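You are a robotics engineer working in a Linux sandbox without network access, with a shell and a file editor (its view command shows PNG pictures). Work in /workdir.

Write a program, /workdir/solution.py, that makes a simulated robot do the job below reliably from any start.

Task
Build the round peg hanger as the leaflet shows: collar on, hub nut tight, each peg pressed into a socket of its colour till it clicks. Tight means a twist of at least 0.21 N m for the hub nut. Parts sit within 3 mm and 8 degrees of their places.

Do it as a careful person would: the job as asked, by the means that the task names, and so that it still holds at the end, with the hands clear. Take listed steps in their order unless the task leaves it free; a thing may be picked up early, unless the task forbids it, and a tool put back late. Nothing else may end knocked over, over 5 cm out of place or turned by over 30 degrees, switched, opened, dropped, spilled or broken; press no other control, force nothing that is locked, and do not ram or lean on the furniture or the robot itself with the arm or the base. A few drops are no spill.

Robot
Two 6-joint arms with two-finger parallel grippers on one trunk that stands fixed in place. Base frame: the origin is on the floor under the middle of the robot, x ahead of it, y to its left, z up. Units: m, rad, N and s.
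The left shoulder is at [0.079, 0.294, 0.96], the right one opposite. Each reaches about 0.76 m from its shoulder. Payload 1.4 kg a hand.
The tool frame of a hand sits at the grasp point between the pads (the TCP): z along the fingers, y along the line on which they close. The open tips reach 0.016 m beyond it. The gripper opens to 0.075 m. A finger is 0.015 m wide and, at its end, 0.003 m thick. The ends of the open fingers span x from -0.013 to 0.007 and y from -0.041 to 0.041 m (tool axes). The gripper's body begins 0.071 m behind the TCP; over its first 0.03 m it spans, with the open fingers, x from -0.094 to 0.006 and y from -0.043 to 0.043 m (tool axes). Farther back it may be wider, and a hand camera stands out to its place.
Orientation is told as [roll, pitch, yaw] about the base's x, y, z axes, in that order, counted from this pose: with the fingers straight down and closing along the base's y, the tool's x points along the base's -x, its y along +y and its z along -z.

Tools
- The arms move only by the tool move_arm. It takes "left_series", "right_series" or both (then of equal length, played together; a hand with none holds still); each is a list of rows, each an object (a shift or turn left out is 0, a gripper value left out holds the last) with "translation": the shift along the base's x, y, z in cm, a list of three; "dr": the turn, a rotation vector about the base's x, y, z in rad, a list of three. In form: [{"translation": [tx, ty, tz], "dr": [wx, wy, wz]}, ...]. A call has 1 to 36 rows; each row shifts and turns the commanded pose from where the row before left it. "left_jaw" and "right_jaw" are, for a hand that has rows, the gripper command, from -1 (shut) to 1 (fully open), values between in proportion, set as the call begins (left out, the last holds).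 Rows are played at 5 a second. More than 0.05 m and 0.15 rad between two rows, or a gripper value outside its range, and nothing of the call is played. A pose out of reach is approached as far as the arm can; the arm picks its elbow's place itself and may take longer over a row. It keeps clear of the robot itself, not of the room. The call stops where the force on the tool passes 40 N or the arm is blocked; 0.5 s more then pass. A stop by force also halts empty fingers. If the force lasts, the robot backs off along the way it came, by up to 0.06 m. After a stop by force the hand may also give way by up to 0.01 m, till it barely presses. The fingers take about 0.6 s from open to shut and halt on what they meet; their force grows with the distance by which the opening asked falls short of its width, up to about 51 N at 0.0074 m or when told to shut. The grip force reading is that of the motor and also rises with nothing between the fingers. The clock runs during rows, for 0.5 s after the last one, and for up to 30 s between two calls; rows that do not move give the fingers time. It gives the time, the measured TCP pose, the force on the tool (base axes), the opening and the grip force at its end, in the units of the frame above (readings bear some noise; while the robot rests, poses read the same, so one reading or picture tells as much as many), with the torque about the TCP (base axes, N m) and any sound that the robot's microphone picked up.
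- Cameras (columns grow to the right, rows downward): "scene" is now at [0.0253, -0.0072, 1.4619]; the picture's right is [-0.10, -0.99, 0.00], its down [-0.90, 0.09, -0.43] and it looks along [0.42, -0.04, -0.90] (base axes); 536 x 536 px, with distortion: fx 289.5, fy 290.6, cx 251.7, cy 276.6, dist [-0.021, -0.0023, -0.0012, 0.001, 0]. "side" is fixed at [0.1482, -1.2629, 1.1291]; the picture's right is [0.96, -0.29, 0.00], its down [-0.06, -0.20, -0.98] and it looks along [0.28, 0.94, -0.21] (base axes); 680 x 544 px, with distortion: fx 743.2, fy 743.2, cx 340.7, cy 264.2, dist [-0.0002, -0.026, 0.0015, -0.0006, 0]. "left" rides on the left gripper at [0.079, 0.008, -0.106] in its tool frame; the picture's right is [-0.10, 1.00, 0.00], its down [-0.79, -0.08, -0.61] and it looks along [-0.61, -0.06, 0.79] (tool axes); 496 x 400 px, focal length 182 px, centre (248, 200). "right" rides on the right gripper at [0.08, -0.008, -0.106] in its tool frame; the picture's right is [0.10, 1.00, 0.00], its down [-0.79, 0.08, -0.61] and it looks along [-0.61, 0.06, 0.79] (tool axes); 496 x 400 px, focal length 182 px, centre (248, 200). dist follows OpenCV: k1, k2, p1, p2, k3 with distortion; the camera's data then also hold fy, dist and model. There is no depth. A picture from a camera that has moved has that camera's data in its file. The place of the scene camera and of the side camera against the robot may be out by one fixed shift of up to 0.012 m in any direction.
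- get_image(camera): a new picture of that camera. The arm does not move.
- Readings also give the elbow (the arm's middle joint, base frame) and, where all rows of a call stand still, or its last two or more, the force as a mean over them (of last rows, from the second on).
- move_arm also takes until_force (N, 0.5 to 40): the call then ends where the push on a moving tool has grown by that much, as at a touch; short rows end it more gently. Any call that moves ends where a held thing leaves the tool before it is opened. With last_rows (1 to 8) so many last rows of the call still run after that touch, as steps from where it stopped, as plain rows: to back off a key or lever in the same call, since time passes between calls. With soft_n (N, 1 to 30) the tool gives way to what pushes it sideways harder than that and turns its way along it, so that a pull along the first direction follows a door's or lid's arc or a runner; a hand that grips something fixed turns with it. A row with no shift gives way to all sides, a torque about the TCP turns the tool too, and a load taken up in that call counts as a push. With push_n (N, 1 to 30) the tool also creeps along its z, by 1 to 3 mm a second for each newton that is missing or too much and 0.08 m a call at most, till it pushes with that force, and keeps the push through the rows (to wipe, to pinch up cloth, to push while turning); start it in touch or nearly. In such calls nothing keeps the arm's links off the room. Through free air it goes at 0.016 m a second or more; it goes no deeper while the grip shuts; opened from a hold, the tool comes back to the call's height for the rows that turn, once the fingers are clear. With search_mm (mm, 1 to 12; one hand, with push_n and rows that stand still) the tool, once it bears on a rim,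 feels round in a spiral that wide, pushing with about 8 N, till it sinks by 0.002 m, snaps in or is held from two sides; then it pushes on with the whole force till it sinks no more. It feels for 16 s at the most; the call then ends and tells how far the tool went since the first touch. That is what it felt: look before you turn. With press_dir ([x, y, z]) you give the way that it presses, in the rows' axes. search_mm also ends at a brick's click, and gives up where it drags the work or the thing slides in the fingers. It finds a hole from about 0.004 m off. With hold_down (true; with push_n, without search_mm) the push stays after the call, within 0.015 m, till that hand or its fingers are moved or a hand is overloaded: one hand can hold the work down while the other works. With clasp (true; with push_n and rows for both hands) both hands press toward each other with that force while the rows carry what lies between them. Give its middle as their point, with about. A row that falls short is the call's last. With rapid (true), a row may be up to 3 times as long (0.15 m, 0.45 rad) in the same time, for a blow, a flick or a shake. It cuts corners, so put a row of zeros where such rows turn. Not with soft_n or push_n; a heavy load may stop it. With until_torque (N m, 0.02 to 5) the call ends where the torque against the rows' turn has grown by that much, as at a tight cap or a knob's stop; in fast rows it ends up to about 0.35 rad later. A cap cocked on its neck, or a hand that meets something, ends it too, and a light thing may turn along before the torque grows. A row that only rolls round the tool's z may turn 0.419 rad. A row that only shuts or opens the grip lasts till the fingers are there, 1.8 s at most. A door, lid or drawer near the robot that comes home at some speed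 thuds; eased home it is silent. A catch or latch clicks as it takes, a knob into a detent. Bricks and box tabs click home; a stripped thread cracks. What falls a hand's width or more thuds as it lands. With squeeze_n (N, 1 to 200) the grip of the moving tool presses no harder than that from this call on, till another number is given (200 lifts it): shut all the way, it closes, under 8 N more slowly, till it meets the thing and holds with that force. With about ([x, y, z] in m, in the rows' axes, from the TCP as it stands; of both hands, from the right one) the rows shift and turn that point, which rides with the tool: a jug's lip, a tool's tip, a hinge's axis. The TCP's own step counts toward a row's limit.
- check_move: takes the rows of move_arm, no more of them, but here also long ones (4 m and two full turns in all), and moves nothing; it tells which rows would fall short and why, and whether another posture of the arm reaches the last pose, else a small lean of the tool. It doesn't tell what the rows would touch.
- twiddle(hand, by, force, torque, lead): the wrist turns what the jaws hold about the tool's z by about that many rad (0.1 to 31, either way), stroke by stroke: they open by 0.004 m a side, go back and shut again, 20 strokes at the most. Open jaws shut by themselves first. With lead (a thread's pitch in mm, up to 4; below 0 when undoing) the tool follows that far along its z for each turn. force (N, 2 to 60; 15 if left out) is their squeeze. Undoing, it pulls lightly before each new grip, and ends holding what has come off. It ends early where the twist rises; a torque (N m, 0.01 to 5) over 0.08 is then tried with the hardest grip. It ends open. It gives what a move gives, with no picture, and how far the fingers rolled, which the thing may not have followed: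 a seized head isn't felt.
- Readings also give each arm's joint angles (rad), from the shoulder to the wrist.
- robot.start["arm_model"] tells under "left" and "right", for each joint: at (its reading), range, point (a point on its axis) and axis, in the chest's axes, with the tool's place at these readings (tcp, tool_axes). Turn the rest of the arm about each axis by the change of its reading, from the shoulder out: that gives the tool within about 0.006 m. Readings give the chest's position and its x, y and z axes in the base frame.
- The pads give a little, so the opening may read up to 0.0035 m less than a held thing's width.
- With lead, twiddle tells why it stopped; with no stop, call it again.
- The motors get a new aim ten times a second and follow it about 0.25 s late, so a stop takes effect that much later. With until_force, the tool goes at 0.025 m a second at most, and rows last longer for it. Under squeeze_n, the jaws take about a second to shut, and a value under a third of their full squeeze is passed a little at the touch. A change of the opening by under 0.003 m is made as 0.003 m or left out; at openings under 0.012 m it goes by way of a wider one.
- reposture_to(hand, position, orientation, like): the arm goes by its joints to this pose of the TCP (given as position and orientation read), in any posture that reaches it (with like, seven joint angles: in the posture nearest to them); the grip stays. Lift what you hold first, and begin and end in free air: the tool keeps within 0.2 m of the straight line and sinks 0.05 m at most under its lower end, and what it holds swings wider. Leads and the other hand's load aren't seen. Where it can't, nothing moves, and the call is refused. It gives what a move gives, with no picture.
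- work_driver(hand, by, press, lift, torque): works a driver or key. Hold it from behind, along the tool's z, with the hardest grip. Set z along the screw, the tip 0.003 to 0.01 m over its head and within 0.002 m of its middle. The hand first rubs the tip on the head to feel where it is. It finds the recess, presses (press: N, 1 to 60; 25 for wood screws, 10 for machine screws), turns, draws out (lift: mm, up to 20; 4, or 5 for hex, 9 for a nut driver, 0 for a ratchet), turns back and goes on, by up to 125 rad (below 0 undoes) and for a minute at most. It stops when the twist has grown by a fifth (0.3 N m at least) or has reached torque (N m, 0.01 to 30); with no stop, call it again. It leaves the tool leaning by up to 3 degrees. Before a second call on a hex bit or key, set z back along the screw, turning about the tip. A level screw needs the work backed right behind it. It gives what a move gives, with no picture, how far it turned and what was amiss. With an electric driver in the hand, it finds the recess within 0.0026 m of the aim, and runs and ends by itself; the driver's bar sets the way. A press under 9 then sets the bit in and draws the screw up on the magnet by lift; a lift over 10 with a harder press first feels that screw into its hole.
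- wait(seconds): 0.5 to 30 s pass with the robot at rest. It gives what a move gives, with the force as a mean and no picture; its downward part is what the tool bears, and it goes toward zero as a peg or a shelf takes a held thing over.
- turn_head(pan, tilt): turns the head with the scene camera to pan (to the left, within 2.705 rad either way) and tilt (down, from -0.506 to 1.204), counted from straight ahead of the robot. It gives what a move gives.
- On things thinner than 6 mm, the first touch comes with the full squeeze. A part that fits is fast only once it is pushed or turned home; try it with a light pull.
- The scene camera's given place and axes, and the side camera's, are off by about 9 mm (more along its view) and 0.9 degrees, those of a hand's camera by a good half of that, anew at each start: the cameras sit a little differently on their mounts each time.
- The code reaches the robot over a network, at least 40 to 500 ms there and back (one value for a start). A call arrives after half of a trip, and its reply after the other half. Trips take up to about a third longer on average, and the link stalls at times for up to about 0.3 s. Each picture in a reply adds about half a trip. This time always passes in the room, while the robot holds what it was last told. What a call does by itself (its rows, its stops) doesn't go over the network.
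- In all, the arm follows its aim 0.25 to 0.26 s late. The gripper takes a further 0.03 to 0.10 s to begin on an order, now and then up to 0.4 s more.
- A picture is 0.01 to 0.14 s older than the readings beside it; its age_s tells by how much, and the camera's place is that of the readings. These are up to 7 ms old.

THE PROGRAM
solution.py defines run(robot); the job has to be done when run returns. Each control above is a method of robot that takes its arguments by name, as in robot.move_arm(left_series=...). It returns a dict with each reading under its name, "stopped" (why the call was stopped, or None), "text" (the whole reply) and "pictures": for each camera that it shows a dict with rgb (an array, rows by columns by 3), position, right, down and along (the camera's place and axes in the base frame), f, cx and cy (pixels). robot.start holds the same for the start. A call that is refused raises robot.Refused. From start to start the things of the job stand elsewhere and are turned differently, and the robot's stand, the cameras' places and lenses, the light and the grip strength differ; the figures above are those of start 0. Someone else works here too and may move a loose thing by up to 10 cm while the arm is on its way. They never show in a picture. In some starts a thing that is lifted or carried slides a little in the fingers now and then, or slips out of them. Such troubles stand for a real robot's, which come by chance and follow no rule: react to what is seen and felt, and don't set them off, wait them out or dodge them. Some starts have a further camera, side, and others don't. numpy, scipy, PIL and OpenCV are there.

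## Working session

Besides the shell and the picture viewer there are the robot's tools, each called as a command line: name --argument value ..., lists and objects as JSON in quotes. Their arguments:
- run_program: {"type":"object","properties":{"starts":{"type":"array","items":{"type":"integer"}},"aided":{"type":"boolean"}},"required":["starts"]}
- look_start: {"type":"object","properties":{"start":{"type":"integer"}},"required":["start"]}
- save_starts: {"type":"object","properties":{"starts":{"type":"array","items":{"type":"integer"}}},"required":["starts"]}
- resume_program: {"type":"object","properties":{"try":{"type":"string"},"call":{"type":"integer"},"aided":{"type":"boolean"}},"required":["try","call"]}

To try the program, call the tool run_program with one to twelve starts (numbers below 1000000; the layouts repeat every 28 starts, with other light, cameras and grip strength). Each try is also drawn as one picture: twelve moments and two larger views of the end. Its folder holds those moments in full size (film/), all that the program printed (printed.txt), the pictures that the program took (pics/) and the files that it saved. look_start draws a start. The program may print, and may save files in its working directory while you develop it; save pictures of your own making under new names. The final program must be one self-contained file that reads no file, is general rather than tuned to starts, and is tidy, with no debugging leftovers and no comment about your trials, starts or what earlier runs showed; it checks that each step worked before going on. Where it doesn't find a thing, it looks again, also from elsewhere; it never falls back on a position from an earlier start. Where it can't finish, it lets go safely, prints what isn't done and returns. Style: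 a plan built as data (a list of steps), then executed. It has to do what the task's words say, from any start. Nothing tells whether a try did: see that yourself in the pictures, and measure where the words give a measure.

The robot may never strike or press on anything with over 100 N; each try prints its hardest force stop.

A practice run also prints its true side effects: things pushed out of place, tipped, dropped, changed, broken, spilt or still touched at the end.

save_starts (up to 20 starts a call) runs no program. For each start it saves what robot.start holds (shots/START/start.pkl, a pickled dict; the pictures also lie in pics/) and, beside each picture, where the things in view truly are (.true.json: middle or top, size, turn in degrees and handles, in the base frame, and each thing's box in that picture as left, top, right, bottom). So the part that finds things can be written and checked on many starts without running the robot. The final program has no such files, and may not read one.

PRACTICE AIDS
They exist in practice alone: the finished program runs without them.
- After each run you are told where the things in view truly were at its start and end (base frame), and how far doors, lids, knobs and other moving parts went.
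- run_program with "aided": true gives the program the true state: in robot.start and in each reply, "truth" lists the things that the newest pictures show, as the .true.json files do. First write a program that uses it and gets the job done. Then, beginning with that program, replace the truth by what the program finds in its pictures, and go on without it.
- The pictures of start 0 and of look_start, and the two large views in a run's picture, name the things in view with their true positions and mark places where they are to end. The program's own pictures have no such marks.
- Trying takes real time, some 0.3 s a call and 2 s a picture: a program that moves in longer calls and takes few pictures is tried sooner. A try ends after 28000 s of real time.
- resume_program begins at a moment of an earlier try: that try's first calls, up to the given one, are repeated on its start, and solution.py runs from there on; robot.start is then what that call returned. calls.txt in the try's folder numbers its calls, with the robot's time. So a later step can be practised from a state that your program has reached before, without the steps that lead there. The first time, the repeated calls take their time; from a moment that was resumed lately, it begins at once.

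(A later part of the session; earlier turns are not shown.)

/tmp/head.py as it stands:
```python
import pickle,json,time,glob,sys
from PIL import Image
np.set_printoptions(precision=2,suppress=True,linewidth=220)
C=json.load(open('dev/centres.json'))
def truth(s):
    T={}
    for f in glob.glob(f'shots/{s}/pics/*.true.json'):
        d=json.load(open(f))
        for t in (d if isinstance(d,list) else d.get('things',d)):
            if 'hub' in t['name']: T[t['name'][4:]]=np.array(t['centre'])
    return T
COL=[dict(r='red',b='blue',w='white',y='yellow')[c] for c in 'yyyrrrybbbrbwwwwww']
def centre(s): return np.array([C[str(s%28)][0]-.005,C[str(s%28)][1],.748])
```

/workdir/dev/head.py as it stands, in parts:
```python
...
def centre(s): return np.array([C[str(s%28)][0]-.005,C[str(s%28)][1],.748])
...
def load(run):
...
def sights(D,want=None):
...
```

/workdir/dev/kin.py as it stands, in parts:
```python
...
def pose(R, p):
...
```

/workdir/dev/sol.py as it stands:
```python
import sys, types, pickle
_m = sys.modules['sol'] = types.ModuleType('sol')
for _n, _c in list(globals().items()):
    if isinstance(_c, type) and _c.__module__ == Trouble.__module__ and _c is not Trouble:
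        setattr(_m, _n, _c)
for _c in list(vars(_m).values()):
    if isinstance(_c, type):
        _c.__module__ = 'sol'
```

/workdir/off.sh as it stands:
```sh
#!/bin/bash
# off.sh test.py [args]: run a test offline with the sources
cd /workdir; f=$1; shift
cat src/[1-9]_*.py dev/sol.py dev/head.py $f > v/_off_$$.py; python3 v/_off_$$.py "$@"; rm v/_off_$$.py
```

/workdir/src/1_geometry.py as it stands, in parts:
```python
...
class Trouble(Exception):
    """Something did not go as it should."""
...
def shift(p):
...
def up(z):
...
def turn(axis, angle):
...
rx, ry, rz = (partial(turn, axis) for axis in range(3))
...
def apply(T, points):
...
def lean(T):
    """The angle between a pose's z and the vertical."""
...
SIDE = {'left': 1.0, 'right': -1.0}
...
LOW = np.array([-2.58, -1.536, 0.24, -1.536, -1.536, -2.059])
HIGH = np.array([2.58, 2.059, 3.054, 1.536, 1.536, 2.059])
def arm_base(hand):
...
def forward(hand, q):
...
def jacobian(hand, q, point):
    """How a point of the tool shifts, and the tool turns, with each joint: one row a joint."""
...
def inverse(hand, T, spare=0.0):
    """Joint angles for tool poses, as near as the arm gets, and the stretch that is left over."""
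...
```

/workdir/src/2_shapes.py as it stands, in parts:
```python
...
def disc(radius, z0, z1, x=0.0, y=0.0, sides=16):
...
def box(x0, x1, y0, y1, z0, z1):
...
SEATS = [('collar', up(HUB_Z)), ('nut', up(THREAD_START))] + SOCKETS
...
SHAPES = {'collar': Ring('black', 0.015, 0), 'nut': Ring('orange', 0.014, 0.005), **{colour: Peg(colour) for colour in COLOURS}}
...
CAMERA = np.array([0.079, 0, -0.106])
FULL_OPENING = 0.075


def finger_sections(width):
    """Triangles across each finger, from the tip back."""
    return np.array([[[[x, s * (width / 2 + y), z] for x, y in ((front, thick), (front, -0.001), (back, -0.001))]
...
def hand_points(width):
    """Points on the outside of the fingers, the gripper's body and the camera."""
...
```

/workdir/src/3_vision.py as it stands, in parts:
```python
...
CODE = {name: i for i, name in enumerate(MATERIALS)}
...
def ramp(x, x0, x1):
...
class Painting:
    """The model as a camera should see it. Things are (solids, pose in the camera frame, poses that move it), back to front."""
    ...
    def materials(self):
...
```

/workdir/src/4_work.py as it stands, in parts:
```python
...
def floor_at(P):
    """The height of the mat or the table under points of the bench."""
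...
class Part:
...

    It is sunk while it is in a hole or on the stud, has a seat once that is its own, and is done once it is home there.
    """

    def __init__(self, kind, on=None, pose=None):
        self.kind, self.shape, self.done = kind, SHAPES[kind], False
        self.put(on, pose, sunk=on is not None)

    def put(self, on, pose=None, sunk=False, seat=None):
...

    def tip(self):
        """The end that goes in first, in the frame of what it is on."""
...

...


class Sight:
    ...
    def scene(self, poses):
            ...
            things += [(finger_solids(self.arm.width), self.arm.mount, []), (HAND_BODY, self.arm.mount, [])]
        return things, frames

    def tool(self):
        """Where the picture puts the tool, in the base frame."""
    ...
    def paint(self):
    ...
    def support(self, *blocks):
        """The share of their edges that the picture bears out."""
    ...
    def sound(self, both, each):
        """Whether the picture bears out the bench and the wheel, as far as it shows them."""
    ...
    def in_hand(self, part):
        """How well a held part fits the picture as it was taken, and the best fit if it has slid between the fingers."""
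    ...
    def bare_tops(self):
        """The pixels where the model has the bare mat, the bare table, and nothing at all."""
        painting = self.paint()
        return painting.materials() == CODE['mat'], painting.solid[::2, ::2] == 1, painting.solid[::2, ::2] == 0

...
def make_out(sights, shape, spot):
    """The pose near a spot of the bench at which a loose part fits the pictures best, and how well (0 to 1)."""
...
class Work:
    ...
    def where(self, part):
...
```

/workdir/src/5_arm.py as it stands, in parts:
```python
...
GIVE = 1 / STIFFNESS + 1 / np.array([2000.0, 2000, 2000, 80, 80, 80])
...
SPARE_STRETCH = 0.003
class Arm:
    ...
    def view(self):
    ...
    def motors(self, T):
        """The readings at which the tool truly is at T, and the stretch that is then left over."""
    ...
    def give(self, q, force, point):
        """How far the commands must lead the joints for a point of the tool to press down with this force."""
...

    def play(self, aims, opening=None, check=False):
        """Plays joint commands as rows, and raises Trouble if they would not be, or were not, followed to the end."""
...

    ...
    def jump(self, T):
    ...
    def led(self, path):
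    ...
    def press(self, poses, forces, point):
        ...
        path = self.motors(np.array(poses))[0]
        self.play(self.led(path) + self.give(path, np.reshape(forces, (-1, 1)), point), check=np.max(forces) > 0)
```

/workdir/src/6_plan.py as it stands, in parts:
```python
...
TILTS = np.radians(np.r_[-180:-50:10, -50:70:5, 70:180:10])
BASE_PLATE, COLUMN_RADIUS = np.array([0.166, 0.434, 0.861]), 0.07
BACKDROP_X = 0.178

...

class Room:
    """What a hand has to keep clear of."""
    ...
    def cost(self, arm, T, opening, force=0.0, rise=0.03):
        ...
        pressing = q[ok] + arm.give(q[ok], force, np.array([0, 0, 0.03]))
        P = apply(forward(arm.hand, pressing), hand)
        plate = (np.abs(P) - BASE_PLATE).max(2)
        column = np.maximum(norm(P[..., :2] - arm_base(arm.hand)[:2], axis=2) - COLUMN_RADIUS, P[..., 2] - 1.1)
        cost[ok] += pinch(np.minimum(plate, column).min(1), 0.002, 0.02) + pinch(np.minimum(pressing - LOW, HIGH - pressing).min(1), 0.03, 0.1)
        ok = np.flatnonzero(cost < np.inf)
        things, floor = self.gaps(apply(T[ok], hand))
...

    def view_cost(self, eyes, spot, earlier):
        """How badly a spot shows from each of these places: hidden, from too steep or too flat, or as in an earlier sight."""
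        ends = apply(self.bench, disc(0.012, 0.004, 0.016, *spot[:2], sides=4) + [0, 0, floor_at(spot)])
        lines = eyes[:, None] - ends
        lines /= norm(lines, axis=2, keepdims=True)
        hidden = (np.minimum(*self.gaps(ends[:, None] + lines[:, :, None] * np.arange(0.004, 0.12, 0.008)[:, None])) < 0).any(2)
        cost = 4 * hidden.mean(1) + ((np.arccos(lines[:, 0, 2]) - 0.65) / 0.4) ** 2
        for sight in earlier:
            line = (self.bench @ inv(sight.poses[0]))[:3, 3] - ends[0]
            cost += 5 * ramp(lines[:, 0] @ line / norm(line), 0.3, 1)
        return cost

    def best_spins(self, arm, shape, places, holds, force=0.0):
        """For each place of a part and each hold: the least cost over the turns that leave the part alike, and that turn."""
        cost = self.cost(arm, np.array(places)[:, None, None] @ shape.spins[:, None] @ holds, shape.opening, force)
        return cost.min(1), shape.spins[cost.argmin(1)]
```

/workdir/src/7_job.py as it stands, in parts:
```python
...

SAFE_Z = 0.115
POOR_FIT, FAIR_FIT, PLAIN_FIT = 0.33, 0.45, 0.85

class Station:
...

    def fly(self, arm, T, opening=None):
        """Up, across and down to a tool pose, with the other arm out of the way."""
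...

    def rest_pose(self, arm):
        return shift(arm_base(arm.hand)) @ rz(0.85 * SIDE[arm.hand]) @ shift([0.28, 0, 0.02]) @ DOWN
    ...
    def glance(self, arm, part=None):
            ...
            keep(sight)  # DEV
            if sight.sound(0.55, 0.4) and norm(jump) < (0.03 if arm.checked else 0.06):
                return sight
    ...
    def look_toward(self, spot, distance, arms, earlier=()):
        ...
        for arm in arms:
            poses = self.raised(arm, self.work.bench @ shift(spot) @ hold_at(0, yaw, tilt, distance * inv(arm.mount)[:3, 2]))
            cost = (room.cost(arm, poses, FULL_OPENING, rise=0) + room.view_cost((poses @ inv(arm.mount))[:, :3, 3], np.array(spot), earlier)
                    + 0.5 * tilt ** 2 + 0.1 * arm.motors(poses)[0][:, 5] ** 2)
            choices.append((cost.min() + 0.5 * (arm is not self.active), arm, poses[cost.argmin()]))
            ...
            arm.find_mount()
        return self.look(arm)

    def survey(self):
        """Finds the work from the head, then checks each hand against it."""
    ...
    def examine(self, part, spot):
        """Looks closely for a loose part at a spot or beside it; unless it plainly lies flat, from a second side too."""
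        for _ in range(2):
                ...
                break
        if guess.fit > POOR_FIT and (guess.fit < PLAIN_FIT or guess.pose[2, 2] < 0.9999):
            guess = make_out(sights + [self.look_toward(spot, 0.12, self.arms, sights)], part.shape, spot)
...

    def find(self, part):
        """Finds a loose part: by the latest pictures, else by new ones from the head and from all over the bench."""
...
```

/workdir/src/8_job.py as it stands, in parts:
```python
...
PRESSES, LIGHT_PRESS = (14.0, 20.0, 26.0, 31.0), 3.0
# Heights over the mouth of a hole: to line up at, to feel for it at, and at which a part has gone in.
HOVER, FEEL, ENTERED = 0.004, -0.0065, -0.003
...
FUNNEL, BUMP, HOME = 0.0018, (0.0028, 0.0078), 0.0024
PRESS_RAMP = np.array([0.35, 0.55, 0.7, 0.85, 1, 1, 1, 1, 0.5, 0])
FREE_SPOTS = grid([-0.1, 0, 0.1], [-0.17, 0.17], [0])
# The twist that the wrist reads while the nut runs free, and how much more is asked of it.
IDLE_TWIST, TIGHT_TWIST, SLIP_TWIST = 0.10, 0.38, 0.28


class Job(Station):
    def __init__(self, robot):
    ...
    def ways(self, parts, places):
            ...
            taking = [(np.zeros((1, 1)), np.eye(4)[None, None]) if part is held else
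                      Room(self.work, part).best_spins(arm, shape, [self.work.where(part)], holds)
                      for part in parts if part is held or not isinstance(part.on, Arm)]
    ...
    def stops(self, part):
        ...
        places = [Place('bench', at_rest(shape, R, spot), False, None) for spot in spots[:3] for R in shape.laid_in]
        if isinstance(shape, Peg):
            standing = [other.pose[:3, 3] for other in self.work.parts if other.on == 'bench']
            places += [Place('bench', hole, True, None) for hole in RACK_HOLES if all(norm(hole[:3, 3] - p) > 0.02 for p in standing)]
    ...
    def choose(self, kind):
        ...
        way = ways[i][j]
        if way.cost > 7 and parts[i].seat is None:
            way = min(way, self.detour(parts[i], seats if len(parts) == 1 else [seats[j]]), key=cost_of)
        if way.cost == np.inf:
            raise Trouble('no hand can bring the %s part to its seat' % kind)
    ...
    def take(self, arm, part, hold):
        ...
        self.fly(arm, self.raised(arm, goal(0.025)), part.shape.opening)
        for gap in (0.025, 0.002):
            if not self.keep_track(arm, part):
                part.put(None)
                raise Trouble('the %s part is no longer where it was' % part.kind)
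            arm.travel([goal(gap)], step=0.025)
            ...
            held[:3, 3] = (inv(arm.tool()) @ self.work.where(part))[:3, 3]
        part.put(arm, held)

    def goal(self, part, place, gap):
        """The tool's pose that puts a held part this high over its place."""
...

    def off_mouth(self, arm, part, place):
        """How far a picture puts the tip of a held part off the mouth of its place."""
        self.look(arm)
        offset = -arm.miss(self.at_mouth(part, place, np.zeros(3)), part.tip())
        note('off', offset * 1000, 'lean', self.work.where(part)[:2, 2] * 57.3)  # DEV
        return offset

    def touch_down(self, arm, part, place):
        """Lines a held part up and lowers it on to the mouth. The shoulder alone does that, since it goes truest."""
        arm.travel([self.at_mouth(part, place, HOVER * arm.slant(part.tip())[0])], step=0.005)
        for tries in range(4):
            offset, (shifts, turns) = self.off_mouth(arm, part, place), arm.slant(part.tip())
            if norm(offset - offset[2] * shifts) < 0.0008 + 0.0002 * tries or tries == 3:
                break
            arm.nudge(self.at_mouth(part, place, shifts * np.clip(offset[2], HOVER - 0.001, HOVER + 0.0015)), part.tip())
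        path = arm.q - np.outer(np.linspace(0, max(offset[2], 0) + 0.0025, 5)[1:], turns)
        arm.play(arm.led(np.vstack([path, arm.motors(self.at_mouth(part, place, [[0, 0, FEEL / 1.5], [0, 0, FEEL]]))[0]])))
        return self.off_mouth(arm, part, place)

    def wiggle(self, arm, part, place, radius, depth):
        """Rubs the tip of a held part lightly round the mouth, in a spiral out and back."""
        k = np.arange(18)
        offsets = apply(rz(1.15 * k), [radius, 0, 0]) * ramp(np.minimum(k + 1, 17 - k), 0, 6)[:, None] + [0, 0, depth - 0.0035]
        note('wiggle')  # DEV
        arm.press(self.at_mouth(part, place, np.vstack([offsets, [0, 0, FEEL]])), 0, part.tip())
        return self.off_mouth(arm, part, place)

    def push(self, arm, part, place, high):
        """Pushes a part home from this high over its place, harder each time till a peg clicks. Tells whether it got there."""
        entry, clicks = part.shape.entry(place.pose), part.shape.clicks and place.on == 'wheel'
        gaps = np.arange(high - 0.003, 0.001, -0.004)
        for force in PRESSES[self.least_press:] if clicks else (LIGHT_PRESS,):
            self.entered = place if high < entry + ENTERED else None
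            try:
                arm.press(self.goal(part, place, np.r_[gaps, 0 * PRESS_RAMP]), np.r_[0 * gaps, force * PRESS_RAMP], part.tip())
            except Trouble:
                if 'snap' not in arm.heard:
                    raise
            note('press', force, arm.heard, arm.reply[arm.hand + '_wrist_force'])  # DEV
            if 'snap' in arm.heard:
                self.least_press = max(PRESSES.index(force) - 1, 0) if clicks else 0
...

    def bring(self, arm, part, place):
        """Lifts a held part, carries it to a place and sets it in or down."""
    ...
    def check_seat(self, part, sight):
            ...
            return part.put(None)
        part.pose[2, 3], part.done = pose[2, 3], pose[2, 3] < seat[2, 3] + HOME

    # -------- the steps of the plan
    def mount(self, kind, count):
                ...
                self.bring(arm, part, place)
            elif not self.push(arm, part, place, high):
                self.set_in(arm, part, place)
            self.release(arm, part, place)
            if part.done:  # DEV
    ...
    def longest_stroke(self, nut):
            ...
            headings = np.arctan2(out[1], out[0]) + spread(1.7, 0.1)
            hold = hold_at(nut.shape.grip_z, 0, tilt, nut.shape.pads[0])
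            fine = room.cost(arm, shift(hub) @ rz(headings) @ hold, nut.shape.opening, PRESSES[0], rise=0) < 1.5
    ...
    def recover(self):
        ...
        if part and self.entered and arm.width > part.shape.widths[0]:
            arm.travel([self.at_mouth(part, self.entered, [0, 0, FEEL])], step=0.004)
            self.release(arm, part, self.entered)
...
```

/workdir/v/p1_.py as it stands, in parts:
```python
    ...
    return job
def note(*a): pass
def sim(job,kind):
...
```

View /workdir/v/a.png

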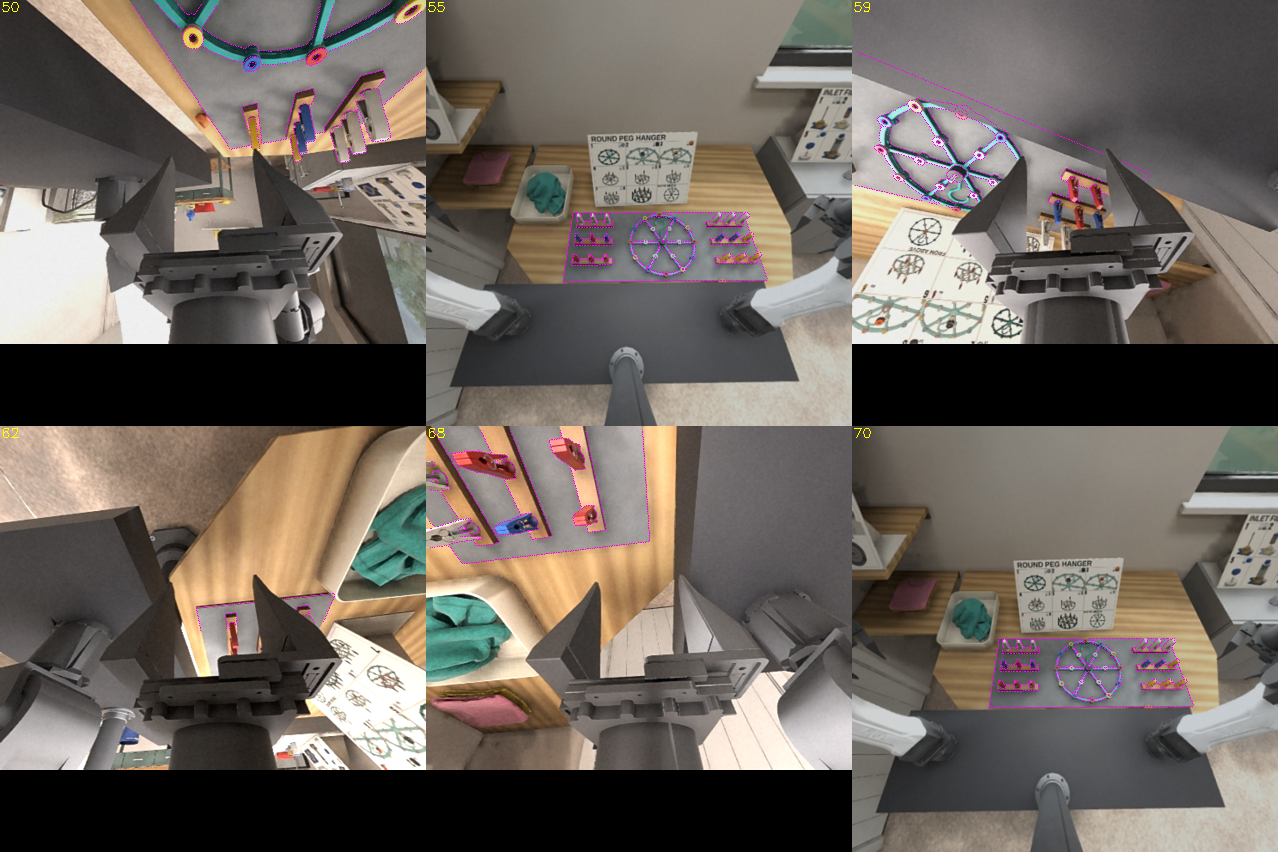

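```bash
cd /workdir && cat > v/c3.py <<'EOF'
D=load('021_start133')
for m in D['moves']:
    if m['call'] in (45,73,74,75):
        h=m['hand']; print(m['call'],h,len(m['aims']),'q0',m['q0'],'end',m['q'])
        if m['call'] in(45,73):
          for q in list(m['aims'][::max(1,len(m['aims'])//6)])+[m['aims'][-1],m['q']]:
            T=forward(h,q); P=apply(T,hand_points(.075)); r=norm(P[:,:2]-arm_base(h)[:2],axis=1); k=r.argmin()
            print('  q',q,'tcp',T[:3,3],'cam',apply(T,CAMERA),'col %.3f z %.2f'%(r[k],P[k,2]),'plate %.3f'%(np.abs(P)-BASE_PLATE).max(1).min())
EOF
./off.sh v/c3.py; grep -n "^7[3-9]\b\|^ *7[3-9] " runs/021_start133/calls.txt | cut -c1-200 | head -8
```

```text
45 left 29 q0 [ 0.84  0.19  1.59  1.32 -0.01  0.05] end [-1.36  0.86  0.99  0.73  0.02  0.12]
  q [ 0.84  0.2   1.58  1.33 -0.01  0.05] tcp [0.26 0.51 0.98] cam [0.2  0.45 1.09] col 0.188 z 1.11 plate 0.108
  q [ 0.62  0.27  1.52  1.26 -0.01  0.06] tcp [0.32 0.48 0.98] cam [0.25 0.43 1.07] col 0.214 z 1.09 plate 0.126
  q [ 0.31  0.36  1.43  1.18 -0.    0.07] tcp [0.41 0.41 0.97] cam [0.32 0.37 1.06] col 0.247 z 1.07 plate 0.181
  q [-0.11  0.49  1.32  1.07  0.01  0.08] tcp [0.47 0.25 0.95] cam [0.37 0.26 1.03] col 0.292 z 1.05 plate 0.185
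  q [-0.56  0.63  1.19  0.95  0.01  0.1 ] tcp [0.46 0.05 0.93] cam [0.36 0.1  1.  ] col 0.339 z 1.01 plate 0.167
  q [-0.95  0.75  1.08  0.84  0.02  0.11] tcp [ 0.36 -0.13  0.91] cam [ 0.28 -0.04  0.97] col 0.378 z 0.98 plate 0.097
  q [-1.23  0.83  1.01  0.77  0.03  0.12] tcp [ 0.24 -0.22  0.9 ] cam [ 0.19 -0.11  0.95] col 0.405 z 0.96 plate 0.038
  q [-1.39  0.88  0.96  0.73  0.03  0.12] tcp [ 0.16 -0.26  0.89] cam [ 0.13 -0.14  0.94] col 0.419 z 0.95 plate 0.018
  q [-1.39  0.88  0.96  0.73  0.03  0.12] tcp [ 0.16 -0.26  0.89] cam [ 0.13 -0.14  0.94] col 0.419 z 0.95 plate 0.018
  q [-1.36  0.86  0.99  0.73  0.02  0.12] tcp [ 0.18 -0.25  0.9 ] cam [ 0.14 -0.13  0.95] col 0.414 z 0.95 plate 0.024
73 right 39 q0 [-0.18 -0.48  2.56  1.09  0.02 -1.63] end [-0.26 -0.48  2.55  1.1   0.04 -1.26]
  q [-0.19 -0.48  2.56  1.09  0.02 -1.62] tcp [ 0.2  -0.28  0.89] cam [ 0.22 -0.21  0.99] col 0.090 z 0.94 plate 0.011
  q [-0.27 -0.49  2.55  1.1   0.04 -1.25] tcp [ 0.19 -0.29  0.89] cam [ 0.19 -0.21  1.  ] col 0.072 z 0.95 plate 0.016
  q [-0.38 -0.49  2.55  1.11  0.07 -0.72] tcp [ 0.17 -0.3   0.89] cam [ 0.13 -0.24  1.  ] col 0.058 z 0.95 plate 0.017
  q [-0.54 -0.49  2.55  1.12  0.1  -0.  ] tcp [ 0.14 -0.33  0.89] cam [ 0.07 -0.3   1.  ] col 0.013 z 0.99 plate 0.014
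  q [-0.69 -0.5   2.54  1.14  0.14  0.73] tcp [ 0.13 -0.37  0.89] cam [ 0.05 -0.38  0.99] col 0.060 z 0.95 plate 0.012
  q [-0.82 -0.5   2.53  1.15  0.17  1.3 ] tcp [ 0.13 -0.39  0.89] cam [ 0.05 -0.45  0.98] col 0.060 z 0.95 plate 0.011
  q [-0.9  -0.5   2.56  1.14  0.18  1.68] tcp [ 0.13 -0.41  0.88] cam [ 0.06 -0.48  0.97] col 0.080 z 0.94 plate 0.006
  q [-0.91 -0.48  2.56  1.14  0.19  1.73] tcp [ 0.13 -0.41  0.88] cam [ 0.07 -0.48  0.97] col 0.082 z 0.94 plate 0.003
  q [-0.26 -0.48  2.55  1.1   0.04 -1.26] tcp [ 0.19 -0.28  0.89] cam [ 0.19 -0.21  1.  ] col 0.072 z 0.95 plate 0.015
74 right 3 q0 [-0.26 -0.48  2.55  1.1   0.04 -1.26] end [-0.26 -0.48  2.55  1.1   0.04 -1.26]
75 right 1 q0 [-0.26 -0.48  2.55  1.1   0.04 -1.26] end [-0.26 -0.48  2.55  1.1   0.04 -1.26]
73:73 190.3 s move_arm
74:74 191.8 s move_arm
75:75 193.0 s move_arm
76:76 194.9 s move_arm
77:77 196.3 s move_arm
78:78 198.5 s move_arm
79:79 199.6 s move_arm
```

```bash
cd /workdir && ./off.sh v/show.py 021_start112 70 4 564 573 597 630 636 823 831 841 846 849 866 872; ./off.sh v/t2.py 021_start112 "hanger peg" 815 890 5 222 | cut -c1-900
```

```text
815 (6 222 37|0) 
```

View /workdir/v/a.png

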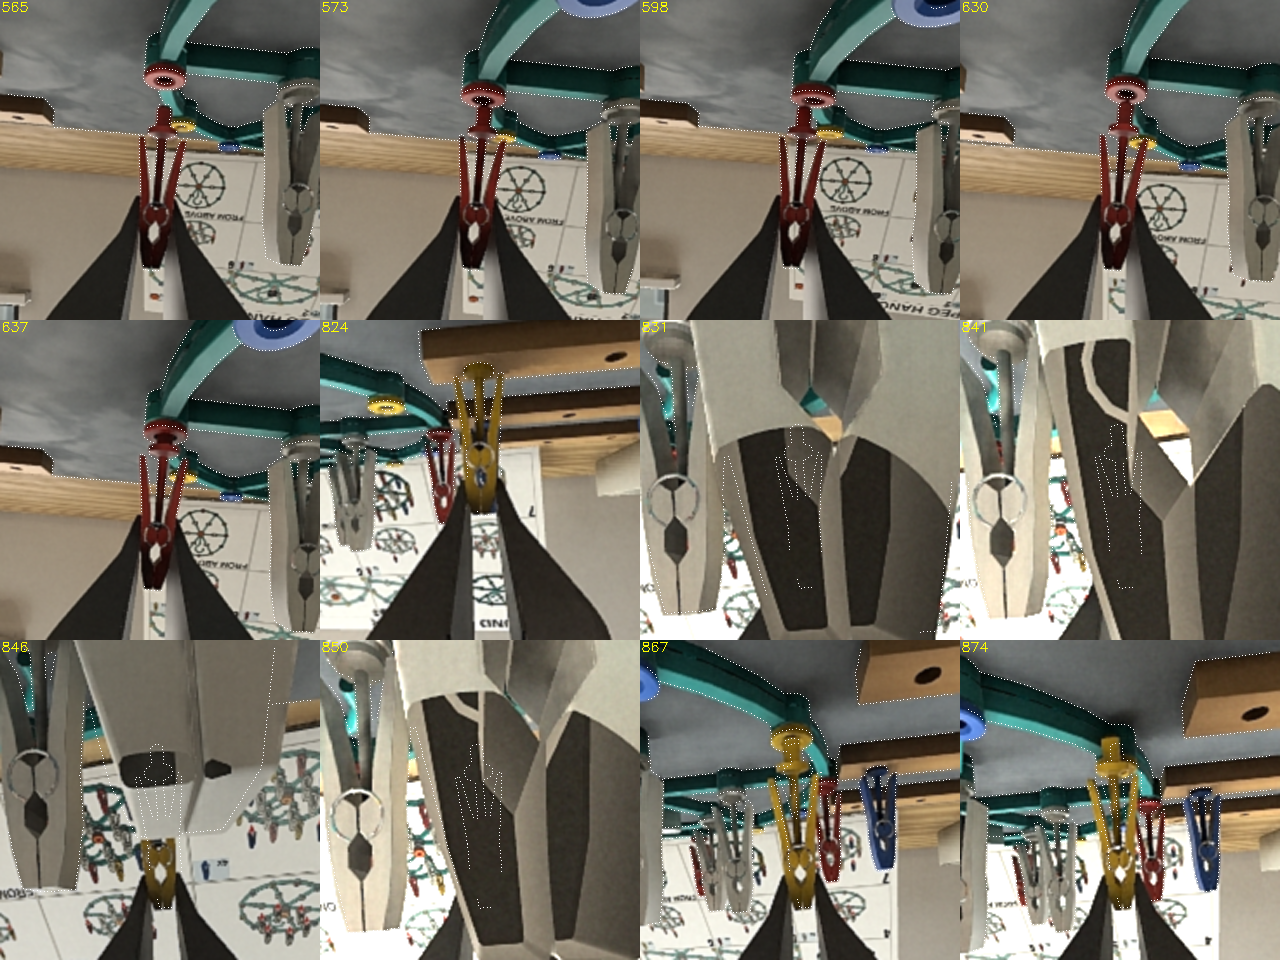

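```bash
cd /workdir
cat > v/c4.py <<'EOF'
D=load('021_start112'); print([t for t in D['truth'][571] if 'peg' in t['name']][3])
EOF
./off.sh v/c4.py | cut -c1-600; python3 - <<'EOF'
import re,glob,numpy as np
rows=[]
for f in sorted(glob.glob('/workdir/runs/02[01]*/notes.txt')):
    offs=[];tilt=None
    for l in open(f):
        w=re.sub(r'[\[\],]',' ',l).split()
        if len(w)<3: continue
        if w[2]=='way':
            tilt=float(w[w.index('tilt')+1]) if w[3] not in('nut','collar') and 'wheel' in w else None; offs=[]
        elif tilt is not None and w[2]=='off': offs.append([float(x) for x in w[3:6]+w[7:9]])
        elif tilt is not None and w[2] in('wiggle','press') and len(offs)>1:
            rows.append([tilt,*offs[-2],*offs[-1],len(offs),w[2]=='press',w[2]=='press' and 'snap' in l]); tilt=None
R=np.array(rows); np.set_printoptions(precision=1,suppress=True,linewidth=200)
for a,b in((0,15),(15,28),(28,42),(42,70)):
    S=R[(R[:,0]>a)&(R[:,0]<=b)]; print(a,b,len(S),'hover',S[:,1:4].mean(0),S[:,1:4].std(0),'touch',S[:,6:9].mean(0),S[:,6:9].std(0),'rim',(S[:,8]>-.1).mean().round(2),'nudges',(S[:,11]-2).mean().round(1))
print(R[R[:,8]>-.1][:,[0,1,2,3,6,7,8,11]].T)
EOF
```

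```text
{'name': 'hanger peg', 'centre': [0.538, -0.22, 0.802], 'size': [0.02, 0.013, 0.07], 'yaw': -91.0, 'tilt': 1, 'foot_top_z': [0.767, 0.837]}
0 15 29 hover [1.4 0.2 3.9] [1.2 1.7 2.8] touch [-0.1  0.2 -1.2] [1.6 1.3 3.9] rim 0.1 nudges 1.9
15 28 61 hover [ 1.  -0.   2.8] [0.9 0.9 1.9] touch [ 0.8 -0.1 -1.3] [0.7 0.9 1.1] rim 0.1 nudges 1.4
28 42 37 hover [0.8 0.2 2.8] [1.  0.8 2.6] touch [ 0.9  0.2 -1.1] [1.  0.7 0.8] rim 0.08 nudges 1.4
42 70 14 hover [ 1.  -0.2  4.5] [0.5 1.8 2.3] touch [ 1.9  0.5 -1.2] [2.5 2.7 1.8] rim 0.21 nudges 1.6
[[30.  55.  54.  65.  20.  20.  40.  20.  20.  35.  10.  11.  11.  20.  20. ]
 [ 1.   1.   1.3 -0.2  1.7  1.1  2.5  0.9  1.9  2.3  2.3  1.1 -2.   3.2 -0.3]
 [ 0.2  0.1  4.8 -2.7 -1.5 -0.8  0.5 -2.3  1.5  2.2  2.2  1.5  5.  -0.7 -3.2]
 [ 1.7  3.3  6.3  5.7  4.7  3.9  8.9  6.2  4.6 11.2  7.8 12.1 11.2  4.1  4.4]
 [ 1.4  5.7  6.9  0.5  2.6  0.6  5.9  1.5  2.8  1.7  2.5  1.  -2.   2.1  1. ]
 [ 1.2  1.1  9.7 -1.2 -2.3 -0.2  1.7 -2.3  4.   1.2  2.5  1.6  5.  -1.7 -3.2]
 [ 0.1  0.7  1.5  0.1  0.2  0.9  0.6  0.3  0.3  0.2  2.  12.1 11.3  0.3  0.2]
 [ 4.   4.   5.   5.   4.   4.   3.   5.   3.   2.   4.   5.   5.   5.   5. ]]
```

```bash
cd /workdir && cp -r src src_021 && cat > v/ed.py <<'EOF'
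def sub(f,a,b,n=1):
    s=open(f).read(); assert s.count(a)>=1,(f,a); open(f,'w').write(s.replace(a,b) if n==0 else s.replace(a,b,n))
def between(f,a,b,new):
    s=open(f).read(); i=s.index(a); j=s.index(b,i+1) if b else len(s); open(f,'w').write(s[:i]+new+s[j:])
EOF
python3 - <<'EOF'
exec(open('v/ed.py').read())
# ---- plate
sub('src/2_shapes.py',"FULL_OPENING = 0.075\n","""FULL_OPENING = 0.075
# The robot's own base: the far top corner of its plate, and the columns that bear the arms.
PLATE_CORNER, COLUMN_RADIUS, COLUMN_Z = np.array([0.166, 0.434, 0.861]), 0.07, 1.1
PLATE = [('unknown', box(-0.1, PLATE_CORNER[0], -PLATE_CORNER[1], PLATE_CORNER[1], 0.794, PLATE_CORNER[2]))]
""")
sub('src/4_work.py',"        return things, frames\n","        return things + [(PLATE, inv(self.view.told), [])], frames\n")
sub('src/4_work.py',"        painting = self.paint()\n        return painting.materials() == CODE['mat'], painting","        painting = Painting(self.view, self.scene(self.poses)[0][:-1])\n        return painting.materials() == CODE['mat'], painting")
sub('src/6_plan.py',"BASE_PLATE, COLUMN_RADIUS = np.array([0.166, 0.434, 0.861]), 0.07\n","")
sub('src/6_plan.py','''class Room:''','''def plate_gap(points):
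    return (np.abs(points) - PLATE_CORNER).max(-1)


def body_gap(arm, points):
    """How far points of a hand are from the robot's base and from the other arm."""
    columns = [np.maximum(norm(points[..., :2] - arm_base(hand)[:2], axis=-1) - COLUMN_RADIUS * (1 if hand == arm.hand else 2),
                          points[..., 2] - COLUMN_Z) for hand in SIDE]
    return np.min(columns + [plate_gap(points)], axis=0)


class Room:''')
sub('src/6_plan.py','''        P = apply(forward(arm.hand, pressing), hand)
        plate = (np.abs(P) - BASE_PLATE).max(2)
        column = np.maximum(norm(P[..., :2] - arm_base(arm.hand)[:2], axis=2) - COLUMN_RADIUS, P[..., 2] - 1.1)
        cost[ok] += pinch(np.minimum(plate, column).min(1), 0.002, 0.02) + pinch(np.minimum(pressing - LOW, HIGH - pressing).min(1), 0.03, 0.1)
''','''        cost[ok] += (pinch(body_gap(arm, apply(forward(arm.hand, pressing), hand)).min(1), 0.002, 0.02)
                     + pinch(np.minimum(pressing - LOW, HIGH - pressing).min(1), 0.03, 0.1))
''')
between('src/6_plan.py','    def view_cost(',None,'''    def view_cost(self, eyes, spot, earlier):
        """How badly a spot shows from each of these places: hidden, from too steep or too flat, or as in an earlier sight."""
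        ends = apply(self.bench, disc(0.012, 0.004, 0.016, *spot[:2], sides=4) + [0, 0, floor_at(spot)])
        lines = eyes[:, None] - ends
        lines /= norm(lines, axis=2, keepdims=True)
        points = ends[:, None] + lines[:, :, None] * np.arange(0.004, 0.18, 0.008)[:, None]
        hidden = (np.min([*self.gaps(points), plate_gap(points)], axis=0) < 0).any(2)
        cost = 6 * hidden.mean(1) + ((np.arccos(lines[:, 0, 2]) - 0.65) / 0.4) ** 2
        for sight in earlier:
            line = (self.bench @ inv(sight.poses[0]))[:3, 3] - ends[0]
            cost += 5 * ramp(lines[:, 0] @ line / norm(line), 0.3, 1)
        return cost

    def best_spins(self, arm, shape, places, holds, force=0.0, watched=True):
        """For each place of a part and each hold: the least cost over the turns that leave the part alike, and that turn."""
        places = np.array(places)
        T = places[:, None, None] @ shape.spins[:, None] @ holds
        cost = self.cost(arm, T, shape.opening, force)
        if watched:
            ok = np.nonzero(cost < np.inf)
            eyes, spots = apply(T[ok], CAMERA), apply(places, shape.middle / 2)[ok[0]]
            line = eyes + (spots - eyes) * np.linspace(0, 0.75, 16)[:, None, None]
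            cost[ok] += 6 * ramp(self.gaps(line)[0].min(0), 0.007, 0)
        return cost.min(1), shape.spins[cost.argmin(1)]


''')
sub('src/8_job.py',"[self.work.where(part)], holds)","[self.work.where(part)], holds, watched=not part.sunk)")

# ---- flying
sub('src/7_job.py',"SAFE_Z = 0.115\nPOOR_FIT, FAIR_FIT, PLAIN_FIT = 0.33, 0.45, 0.85","SAFE_Z, SAFE_RADIUS = 0.115, 0.25\nPOOR_FIT, FAIR_FIT = 0.33, 0.45")
between('src/7_job.py','    def fly(','    def rest_pose','''    def way_out(self, arm, T):
        """The way from a tool pose to where the hand can swing freely: up, and if need be away from the arm's column."""
        T = self.raised(arm, T)
        out = (T[:3, 3] - arm_base(arm.hand)) * [1, 1, 0]
        return [T] + [shift(out * (SAFE_RADIUS / norm(out) - 1)) @ T] * int(norm(out) < SAFE_RADIUS - 0.01)

    def fly(self, arm, T, opening=None):
        """Up, across and down to a tool pose, with the other arm out of the way."""
        if self.active is not arm:
            self.park()
        self.active = arm
        if not arm.in_step:
            self.rise(arm)
        out, back = [arm.tool()] + self.way_out(arm, arm.tool()), self.way_out(arm, T)[::-1] + [T]
        path = ([arm.line(A, B, 0.04) for A, B in zip(out, out[1:])] + [self.raised(arm, arm.line(out[-1], back[0], 0.04, straight=False))]
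                + [arm.line(A, B, 0.03) for A, B in zip(back, back[1:])])
        arm.glide(arm.motors(np.vstack(path))[0], opening)

    def rise(self, arm):
        arm.travel(self.way_out(arm, arm.tool()), step=0.02)
        if not arm.in_step:
            arm.jump(arm.tool())

''')
sub('src/7_job.py','''            if sight.sound(0.55, 0.4) and norm(jump) < (0.03 if arm.checked else 0.06):''','''            if sight.sound(0.55, 0.4) and norm(jump) < (0.03 if arm.checked and not sight.sound(0.7, 0.6) else 0.06):''')
sub('src/7_job.py','''            poses = self.raised(arm, self.work.bench @ shift(spot) @ hold_at(0, yaw, tilt, distance * inv(arm.mount)[:3, 2]))
''','''            aimed = self.work.bench @ shift(spot) @ hold_at(0, yaw, tilt, distance * inv(arm.mount)[:3, 2])
            poses = self.raised(arm, aimed)
''')
sub('src/7_job.py',"+ 0.5 * tilt ** 2 + 0.1 *","+ ((poses - aimed)[:, 2, 3] / 0.04) ** 2 + 0.5 * tilt ** 2 + 0.1 *")
sub('src/7_job.py',"at a spot or beside it; unless it plainly lies flat, from a second side too.","at a spot or beside it, and then from another side.")
between('src/7_job.py',"        if guess.fit > POOR_FIT and (guess.fit < PLAIN_FIT","    def find(self","""        both = guess
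        for _ in range(2 if guess.fit > POOR_FIT else 0):
            sights.append(self.look_toward(spot, 0.12, self.arms, sights))
            both = make_out([sights[0], sights[-1]], part.shape, spot)
            note('find', part.kind, aimed[:2] * 1000, 'fit %.2f' % both.fit, apply(both.pose, part.shape.middle) * 1000, 'axis', both.pose[:3, 2] * 100, 'two')  # DEV
            if both.fit > guess.fit - 0.2:
                break
        return both

""")

# ---- arm
sub('src/5_arm.py','''    def play(self, aims''','''    def light_force(self, depth, point):
        """The force that would sink a point of the tool this far if nothing bore it."""
        return depth / (jacobian(self.hand, self.q + self.bend, point)[:, 2] ** 2 @ GIVE)

    def play(self, aims''')
sub('src/5_arm.py',"check=np.max(forces) > 0)","check=np.max(forces) > 10)")

# ---- job
between('src/8_job.py',"# Heights over the mouth","PRESS_RAMP",'''# Heights over the mouth of a hole: to line up at, at which its edge has caught a part, and at which the part has gone in.
HOVER, CAUGHT, ENTERED = 0.004, -0.0005, -0.003
# How far off a hole still catches a part, and the height over its seat that counts as home.
FUNNEL, HOME = 0.0018, 0.0024
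''')
between('src/8_job.py',"    def off_mouth(","    def bring(",'''    def off_mouth(self, arm, part, place):
        """How far a picture puts the tip of a held part off the mouth of its place."""
        self.sights = [self.look(arm)]
        offset = -arm.miss(self.at_mouth(part, place, np.zeros(3)), part.tip())
        note('off', offset * 1000, 'lean', self.work.where(part)[:2, 2] * 57.3)  # DEV
        return offset

    def touch_down(self, arm, part, place):
        """Lines a held part up and lowers it on to the mouth. The shoulder alone does that, since it goes truest."""
        arm.travel([self.at_mouth(part, place, HOVER * arm.slant(part.tip())[0])], step=0.005)
        for tries in range(6):
            offset, (shifts, turns) = self.off_mouth(arm, part, place), arm.slant(part.tip())
            if (norm(offset - offset[2] * shifts) < 0.0008 + 0.0002 * tries and offset[2] < 2 * HOVER) or tries == 5:
                break
            arm.nudge(self.at_mouth(part, place, shifts * np.clip(offset[2], HOVER - 0.001, HOVER + 0.0015)), part.tip())
        aims = arm.led(arm.q - np.outer(np.linspace(0, max(offset[2], 0) + 0.0025, 5)[1:], turns))
        bearing = arm.give(arm.q, arm.light_force(0.0045, part.tip()), part.tip())
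        arm.play(np.vstack([aims, aims[-1] + bearing / 2, aims[-1] + bearing]))
        return self.off_mouth(arm, part, place)

    def wiggle(self, arm, part, place, radius, depth):
        """Rubs the tip of a held part lightly round the mouth, in a spiral out and back."""
        k = np.arange(19)
        offsets = apply(rz(1.15 * k), [radius, 0, 0]) * ramp(np.minimum(k + 1, 17 - k), 0, 6)[:, None] + [0, 0, depth - 0.001]
        note('wiggle')  # DEV
        arm.press(self.at_mouth(part, place, offsets), arm.light_force(np.where(k < 18, 0.003, 0.0055), part.tip()), part.tip())
        return self.off_mouth(arm, part, place)

    def push(self, arm, part, place, high):
        """Pushes a part home from this high over its place, harder each time till a peg clicks. Tells whether it got there."""
        entry, clicks = part.shape.entry(place.pose), part.shape.clicks and place.on == 'wheel'
        gaps = np.arange(high - 0.003, 0.001, -0.004)
        self.entered = place if high < entry + ENTERED else None
        for force in PRESSES[self.least_press:] if clicks else (LIGHT_PRESS,):
            try:
                arm.press(self.goal(part, place, np.r_[gaps, 0 * PRESS_RAMP]), np.r_[0 * gaps, force * PRESS_RAMP], part.tip())
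            except Trouble:
                if 'snap' not in arm.heard:
                    raise
            note('press', force, arm.heard, arm.reply[arm.hand + '_wrist_force'])  # DEV
            if 'snap' in arm.heard:
                self.least_press = max(PRESSES.index(force) - 1, 0) if clicks else 0
                return True
            *across, depth = self.off_mouth(arm, part, place)
            high, gaps = entry + depth, gaps[:0]
            self.entered = place if -2 * HOME < high < entry + 1.5 * CAUGHT and norm(across) < 0.009 else None
            note('pressed', np.r_[across, high] * 1000)  # DEV
            if not self.entered:
                return False
        return norm(across) < 0.005 and (abs(high) < HOME if clicks else depth < ENTERED)

    def feel_in(self, arm, part, place, tries):
        """Sets the tip of a held part on the mouth of its place, rubs it in if need be, and pushes. Tells whether it went in."""
        for _ in range(3):
            *across, depth = self.touch_down(arm, part, place)
            if norm(across) < FUNNEL or depth < CAUGHT:
                break
        if part.shape.clicks and place.on == 'wheel':
            if depth > CAUGHT and (tries or norm(across) > FUNNEL):
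                *across, depth = self.wiggle(arm, part, place, 0.005 + 0.0005 * tries, depth)
        else:
            for radius in (0.005, 0.0065):
                if depth > ENTERED:
                    *across, depth = self.wiggle(arm, part, place, radius + 0.001 * tries, depth)
            if depth > ENTERED:
                return False
        return norm(across) < 0.007 and self.push(arm, part, place, part.shape.entry(place.pose) + depth)

    def hold_over(self, arm, part, place):
        """Brings a held part a little over its place, and looks. One that had gone in must come free without lifting the wheel."""
        arm.travel([self.at_mouth(part, place, [0, 0, 0.012])], step=0.005 if self.entered else 0.025)
        sight = self.look(arm)
        note('lifted', '%.2f' % (sight.support(1) / (self.sights[0].support(1) + 1e-9))) if self.entered else 0  # DEV
        if self.entered and (sight.support(1) < 0.75 * self.sights[0].support(1)
                             or arm.miss(self.at_mouth(part, place, np.zeros(3)), part.tip())[2] > 0):
            raise Trouble('the %s part sticks half way' % part.kind)
        self.entered = None
        return sight

    def set_in(self, arm, part, place):
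        """Gets a held part into a place. If it misses, it tries again as though the part had turned a little between the fingers."""
        sight, taken = self.hold_over(arm, part, place), part.pose
        for tries, turned in enumerate((0, 0, 0.05, -0.05, 0.1, -0.1)):
            same, slid = sight.in_hand(part)
            if slid.fit > max(same.fit + 0.22, 0.55):
                part.pose = slid.pose
                if lean(inv(taken) @ slid.pose) > 0.2:
                    raise Trouble('the %s part has turned between the fingers' % part.kind)
                taken = slid.pose
            part.pose = ry(turned) @ taken
            if self.feel_in(arm, part, place, tries):
                part.pushed = True
                return
            sight, part.pose = self.hold_over(arm, part, place), taken
        part.misses += 1
        raise Trouble('the %s part does not go in' % part.kind)

''')
sub('src/4_work.py',"        self.kind, self.shape, self.done = kind, SHAPES[kind], False\n","        self.kind, self.shape, self.pushed, self.done, self.misses = kind, SHAPES[kind], False, False, 0\n")
sub('src/4_work.py',"has a seat once that is its own, and is done once it is home there.","has a seat once that is its own, and is done once it is home there.\n    It was pushed if the hand felt it go home, and its misses count how often it would not go in.")
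sub('src/8_job.py',"        part.put(arm, held)\n","        part.put(arm, held)\n        part.pushed, part.misses = False, 0\n")
sub('src/8_job.py',"        part.pose[2, 3], part.done = pose[2, 3], pose[2, 3] < seat[2, 3] + HOME\n","        part.pose[2, 3], part.done = pose[2, 3], part.pushed and pose[2, 3] < seat[2, 3] + HOME * (2.5 if part.shape.clicks else 1)\n")
sub('src/8_job.py','''            elif not self.push(arm, part, place, high):
                self.set_in(arm, part, place)
''','''            elif self.push(arm, part, place, high):
                part.pushed = True
            else:
                self.set_in(arm, part, place)
''')
sub('src/8_job.py',"        if way.cost > 7 and parts[i].seat is None:\n            way = min(way, self.detour(parts[i], seats if len(parts) == 1 else [seats[j]]), key=cost_of)\n",
"""        if (way.cost > 7 or parts[i].misses > 1) and parts[i].seat is None:
            detour = self.detour(parts[i], seats if len(parts) == 1 else [seats[j]])
            way = detour if detour.cost < way.cost + 99 * (parts[i].misses > 1) else way
""")
sub('src/8_job.py',"        if isinstance(shape, Peg):\n            standing","        if isinstance(shape, Peg) and part.misses < 2:\n            standing")
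sub('src/8_job.py',"[0, 0, FEEL])], step=0.004)","[0, 0, 2 * ENTERED])], step=0.004)")
# tighten
sub('src/8_job.py',"hold_at(nut.shape.grip_z, 0, tilt, nut.shape.pads[0])","hold_at(TURNING_GRIP_Z, 0, tilt, nut.shape.pads[0])")
sub('src/8_job.py',"IDLE_TWIST, TIGHT_TWIST, SLIP_TWIST = 0.10, 0.38, 0.28\n","IDLE_TWIST, TIGHT_TWIST, SLIP_TWIST = 0.10, 0.38, 0.28\n# The nut is turned by its upper part, so that the fingertips stay off the collar.\nTURNING_GRIP_Z = 0.013\n")
sub('src/8_job.py','''        self.look(arm)
        arm.travel([up(0.002) @ at(first)], step=0.025)
''','''        for gap in (0.025, 0.002):
            self.look(arm)
            arm.travel([up(gap) @ at(first)], step=0.025)
''')
EOF
sed -i 's/def note(\*a): pass/def note(*a): pass/' v/plan.py; cat > v/p2.py <<'EOF'
seen=set()
for L in range(28):
    key=tuple(np.round(centre(L)[:2],2))
    if key in seen: continue
    seen.add(key); job=setup(L)
    for p,i in zip(job.work.parts[:2],(0,1)): p.put('wheel',SEATS[i][1],True,i); p.done=True
    out=''
    for k in 'white '*6+'red '*4+'yellow '*4+'blue '*4,:
        for kind in k.split():
            out+=sim(job,kind)
            for p in job.work.parts: p.done=p.seat is not None
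    print(L,key[0],key[1],' '.join(w for w in out.split() if int(w.split(':')[-1] if 'XXX' not in w and 'LOOP' not in w else 99)>1 or '>' in w),flush=True)
EOF
cat v/plan.py v/p2.py > v/p2_.py; time ./off.sh v/p2_.py; ./off.sh v/p1_.py
```

```text
0 0.54 -0.1 yR-45:12 bR-35:5
1 0.39 -0.1 
2 0.49 0.0 yL-65f:5
3 0.39 0.0 
4 0.54 0.0 rL-55:5 yR-70:21>yL-45:12 bR-45:11
5 0.39 -0.15 
8 0.39 -0.05 
12 0.44 -0.1 
13 0.44 -0.15 
14 0.34 -0.05 rL25:4 bL5f:2
15 0.49 -0.1 yR-35:5
19 0.44 0.0 
20 0.49 0.05 yL-50:3>yL-30:0 bR-40:7
21 0.34 -0.15 
26 0.49 -0.05 yL-65f:8
3 [0.39 0.  ] cL-30:2 nR-25:1  0.2
4 [0.54 0.  ] cL-30:2 nR-30:1  0.2
7 [0.39 0.  ] cL5:2 nR-70:7>nL45:2  1.0
9 [0.49 0.  ] cL20:2 nR80:7>nR45:2  1.0
14 [ 0.34 -0.05] cL20:2 nR-20:1  0.3
20 [0.49 0.05] cL5:2 nR-25:1  0.3
21 [ 0.34 -0.15] cR15:2 nR70:10>nR50:3  0.8
25 [ 0.39 -0.15] cR10:2 nR-5:1  0.3
5 [ 0.39 -0.15] cR-10:2 nR-0:0  0.3
0 [ 0.54 -0.1 ] cR-25:2 nR-45:1  0.2
17 [ 0.49 -0.1 ] cL-45:4 nR-0:1  0.2
real	0m17.009s
user	0m16.305s
sys	0m0.239s
```

```bash
cd /workdir && cat > v/p3.py <<'EOF'
for c in [(.54,0),(.54,-.1),(.49,0),(.49,.05),(.49,-.05),(.49,-.1)]:
  out=''
  for seat in (2,3,13):
    p=SEATS[seat][1][:3,3]+[*c,.748]; hand='left' if p[1]>0 else 'right'; out+=' | s%d %s'%(seat,hand[0])
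    for dx,yaw,gz,pad in[(0,0,.048,0),(0,4,.048,0),(0,4,.052,.003),(-.018,4,.052,.003)]:
        t=np.arange(0,70); T=shift(p+[dx,0,0])@rz(-np.radians(yaw)*SIDE[hand])@hold_at(gz,0,np.radians(t),np.array([-.003,0,pad]))
        ok=inverse(hand,T,SPARE_STRETCH)[1]>.008; out+=' %d'%(t[ok][0] if ok.any() else 99)
  print(c,out)
EOF
./off.sh v/p3.py; ./off.sh v/show.py 021_start116 0 3 628 636 725 731 733 739
```

```text
(0.54, 0)  | s2 r 55 53 52 48 | s3 l 41 40 40 36 | s13 r 41 40 40 36
(0.54, -0.1)  | s2 r 41 40 40 36 | s3 r 44 43 43 39 | s13 r 32 31 31 27
(0.49, 0)  | s2 r 42 41 40 36 | s3 l 29 28 28 24 | s13 r 29 28 28 24
(0.49, 0.05)  | s2 l 35 34 34 30 | s3 l 24 24 24 20 | s13 r 36 35 35 31
(0.49, -0.05)  | s2 r 35 34 34 30 | s3 l 36 35 35 31 | s13 r 24 24 24 20
(0.49, -0.1)  | s2 r 29 29 29 25 | s3 r 32 32 32 28 | s13 r 20 20 20 16
```

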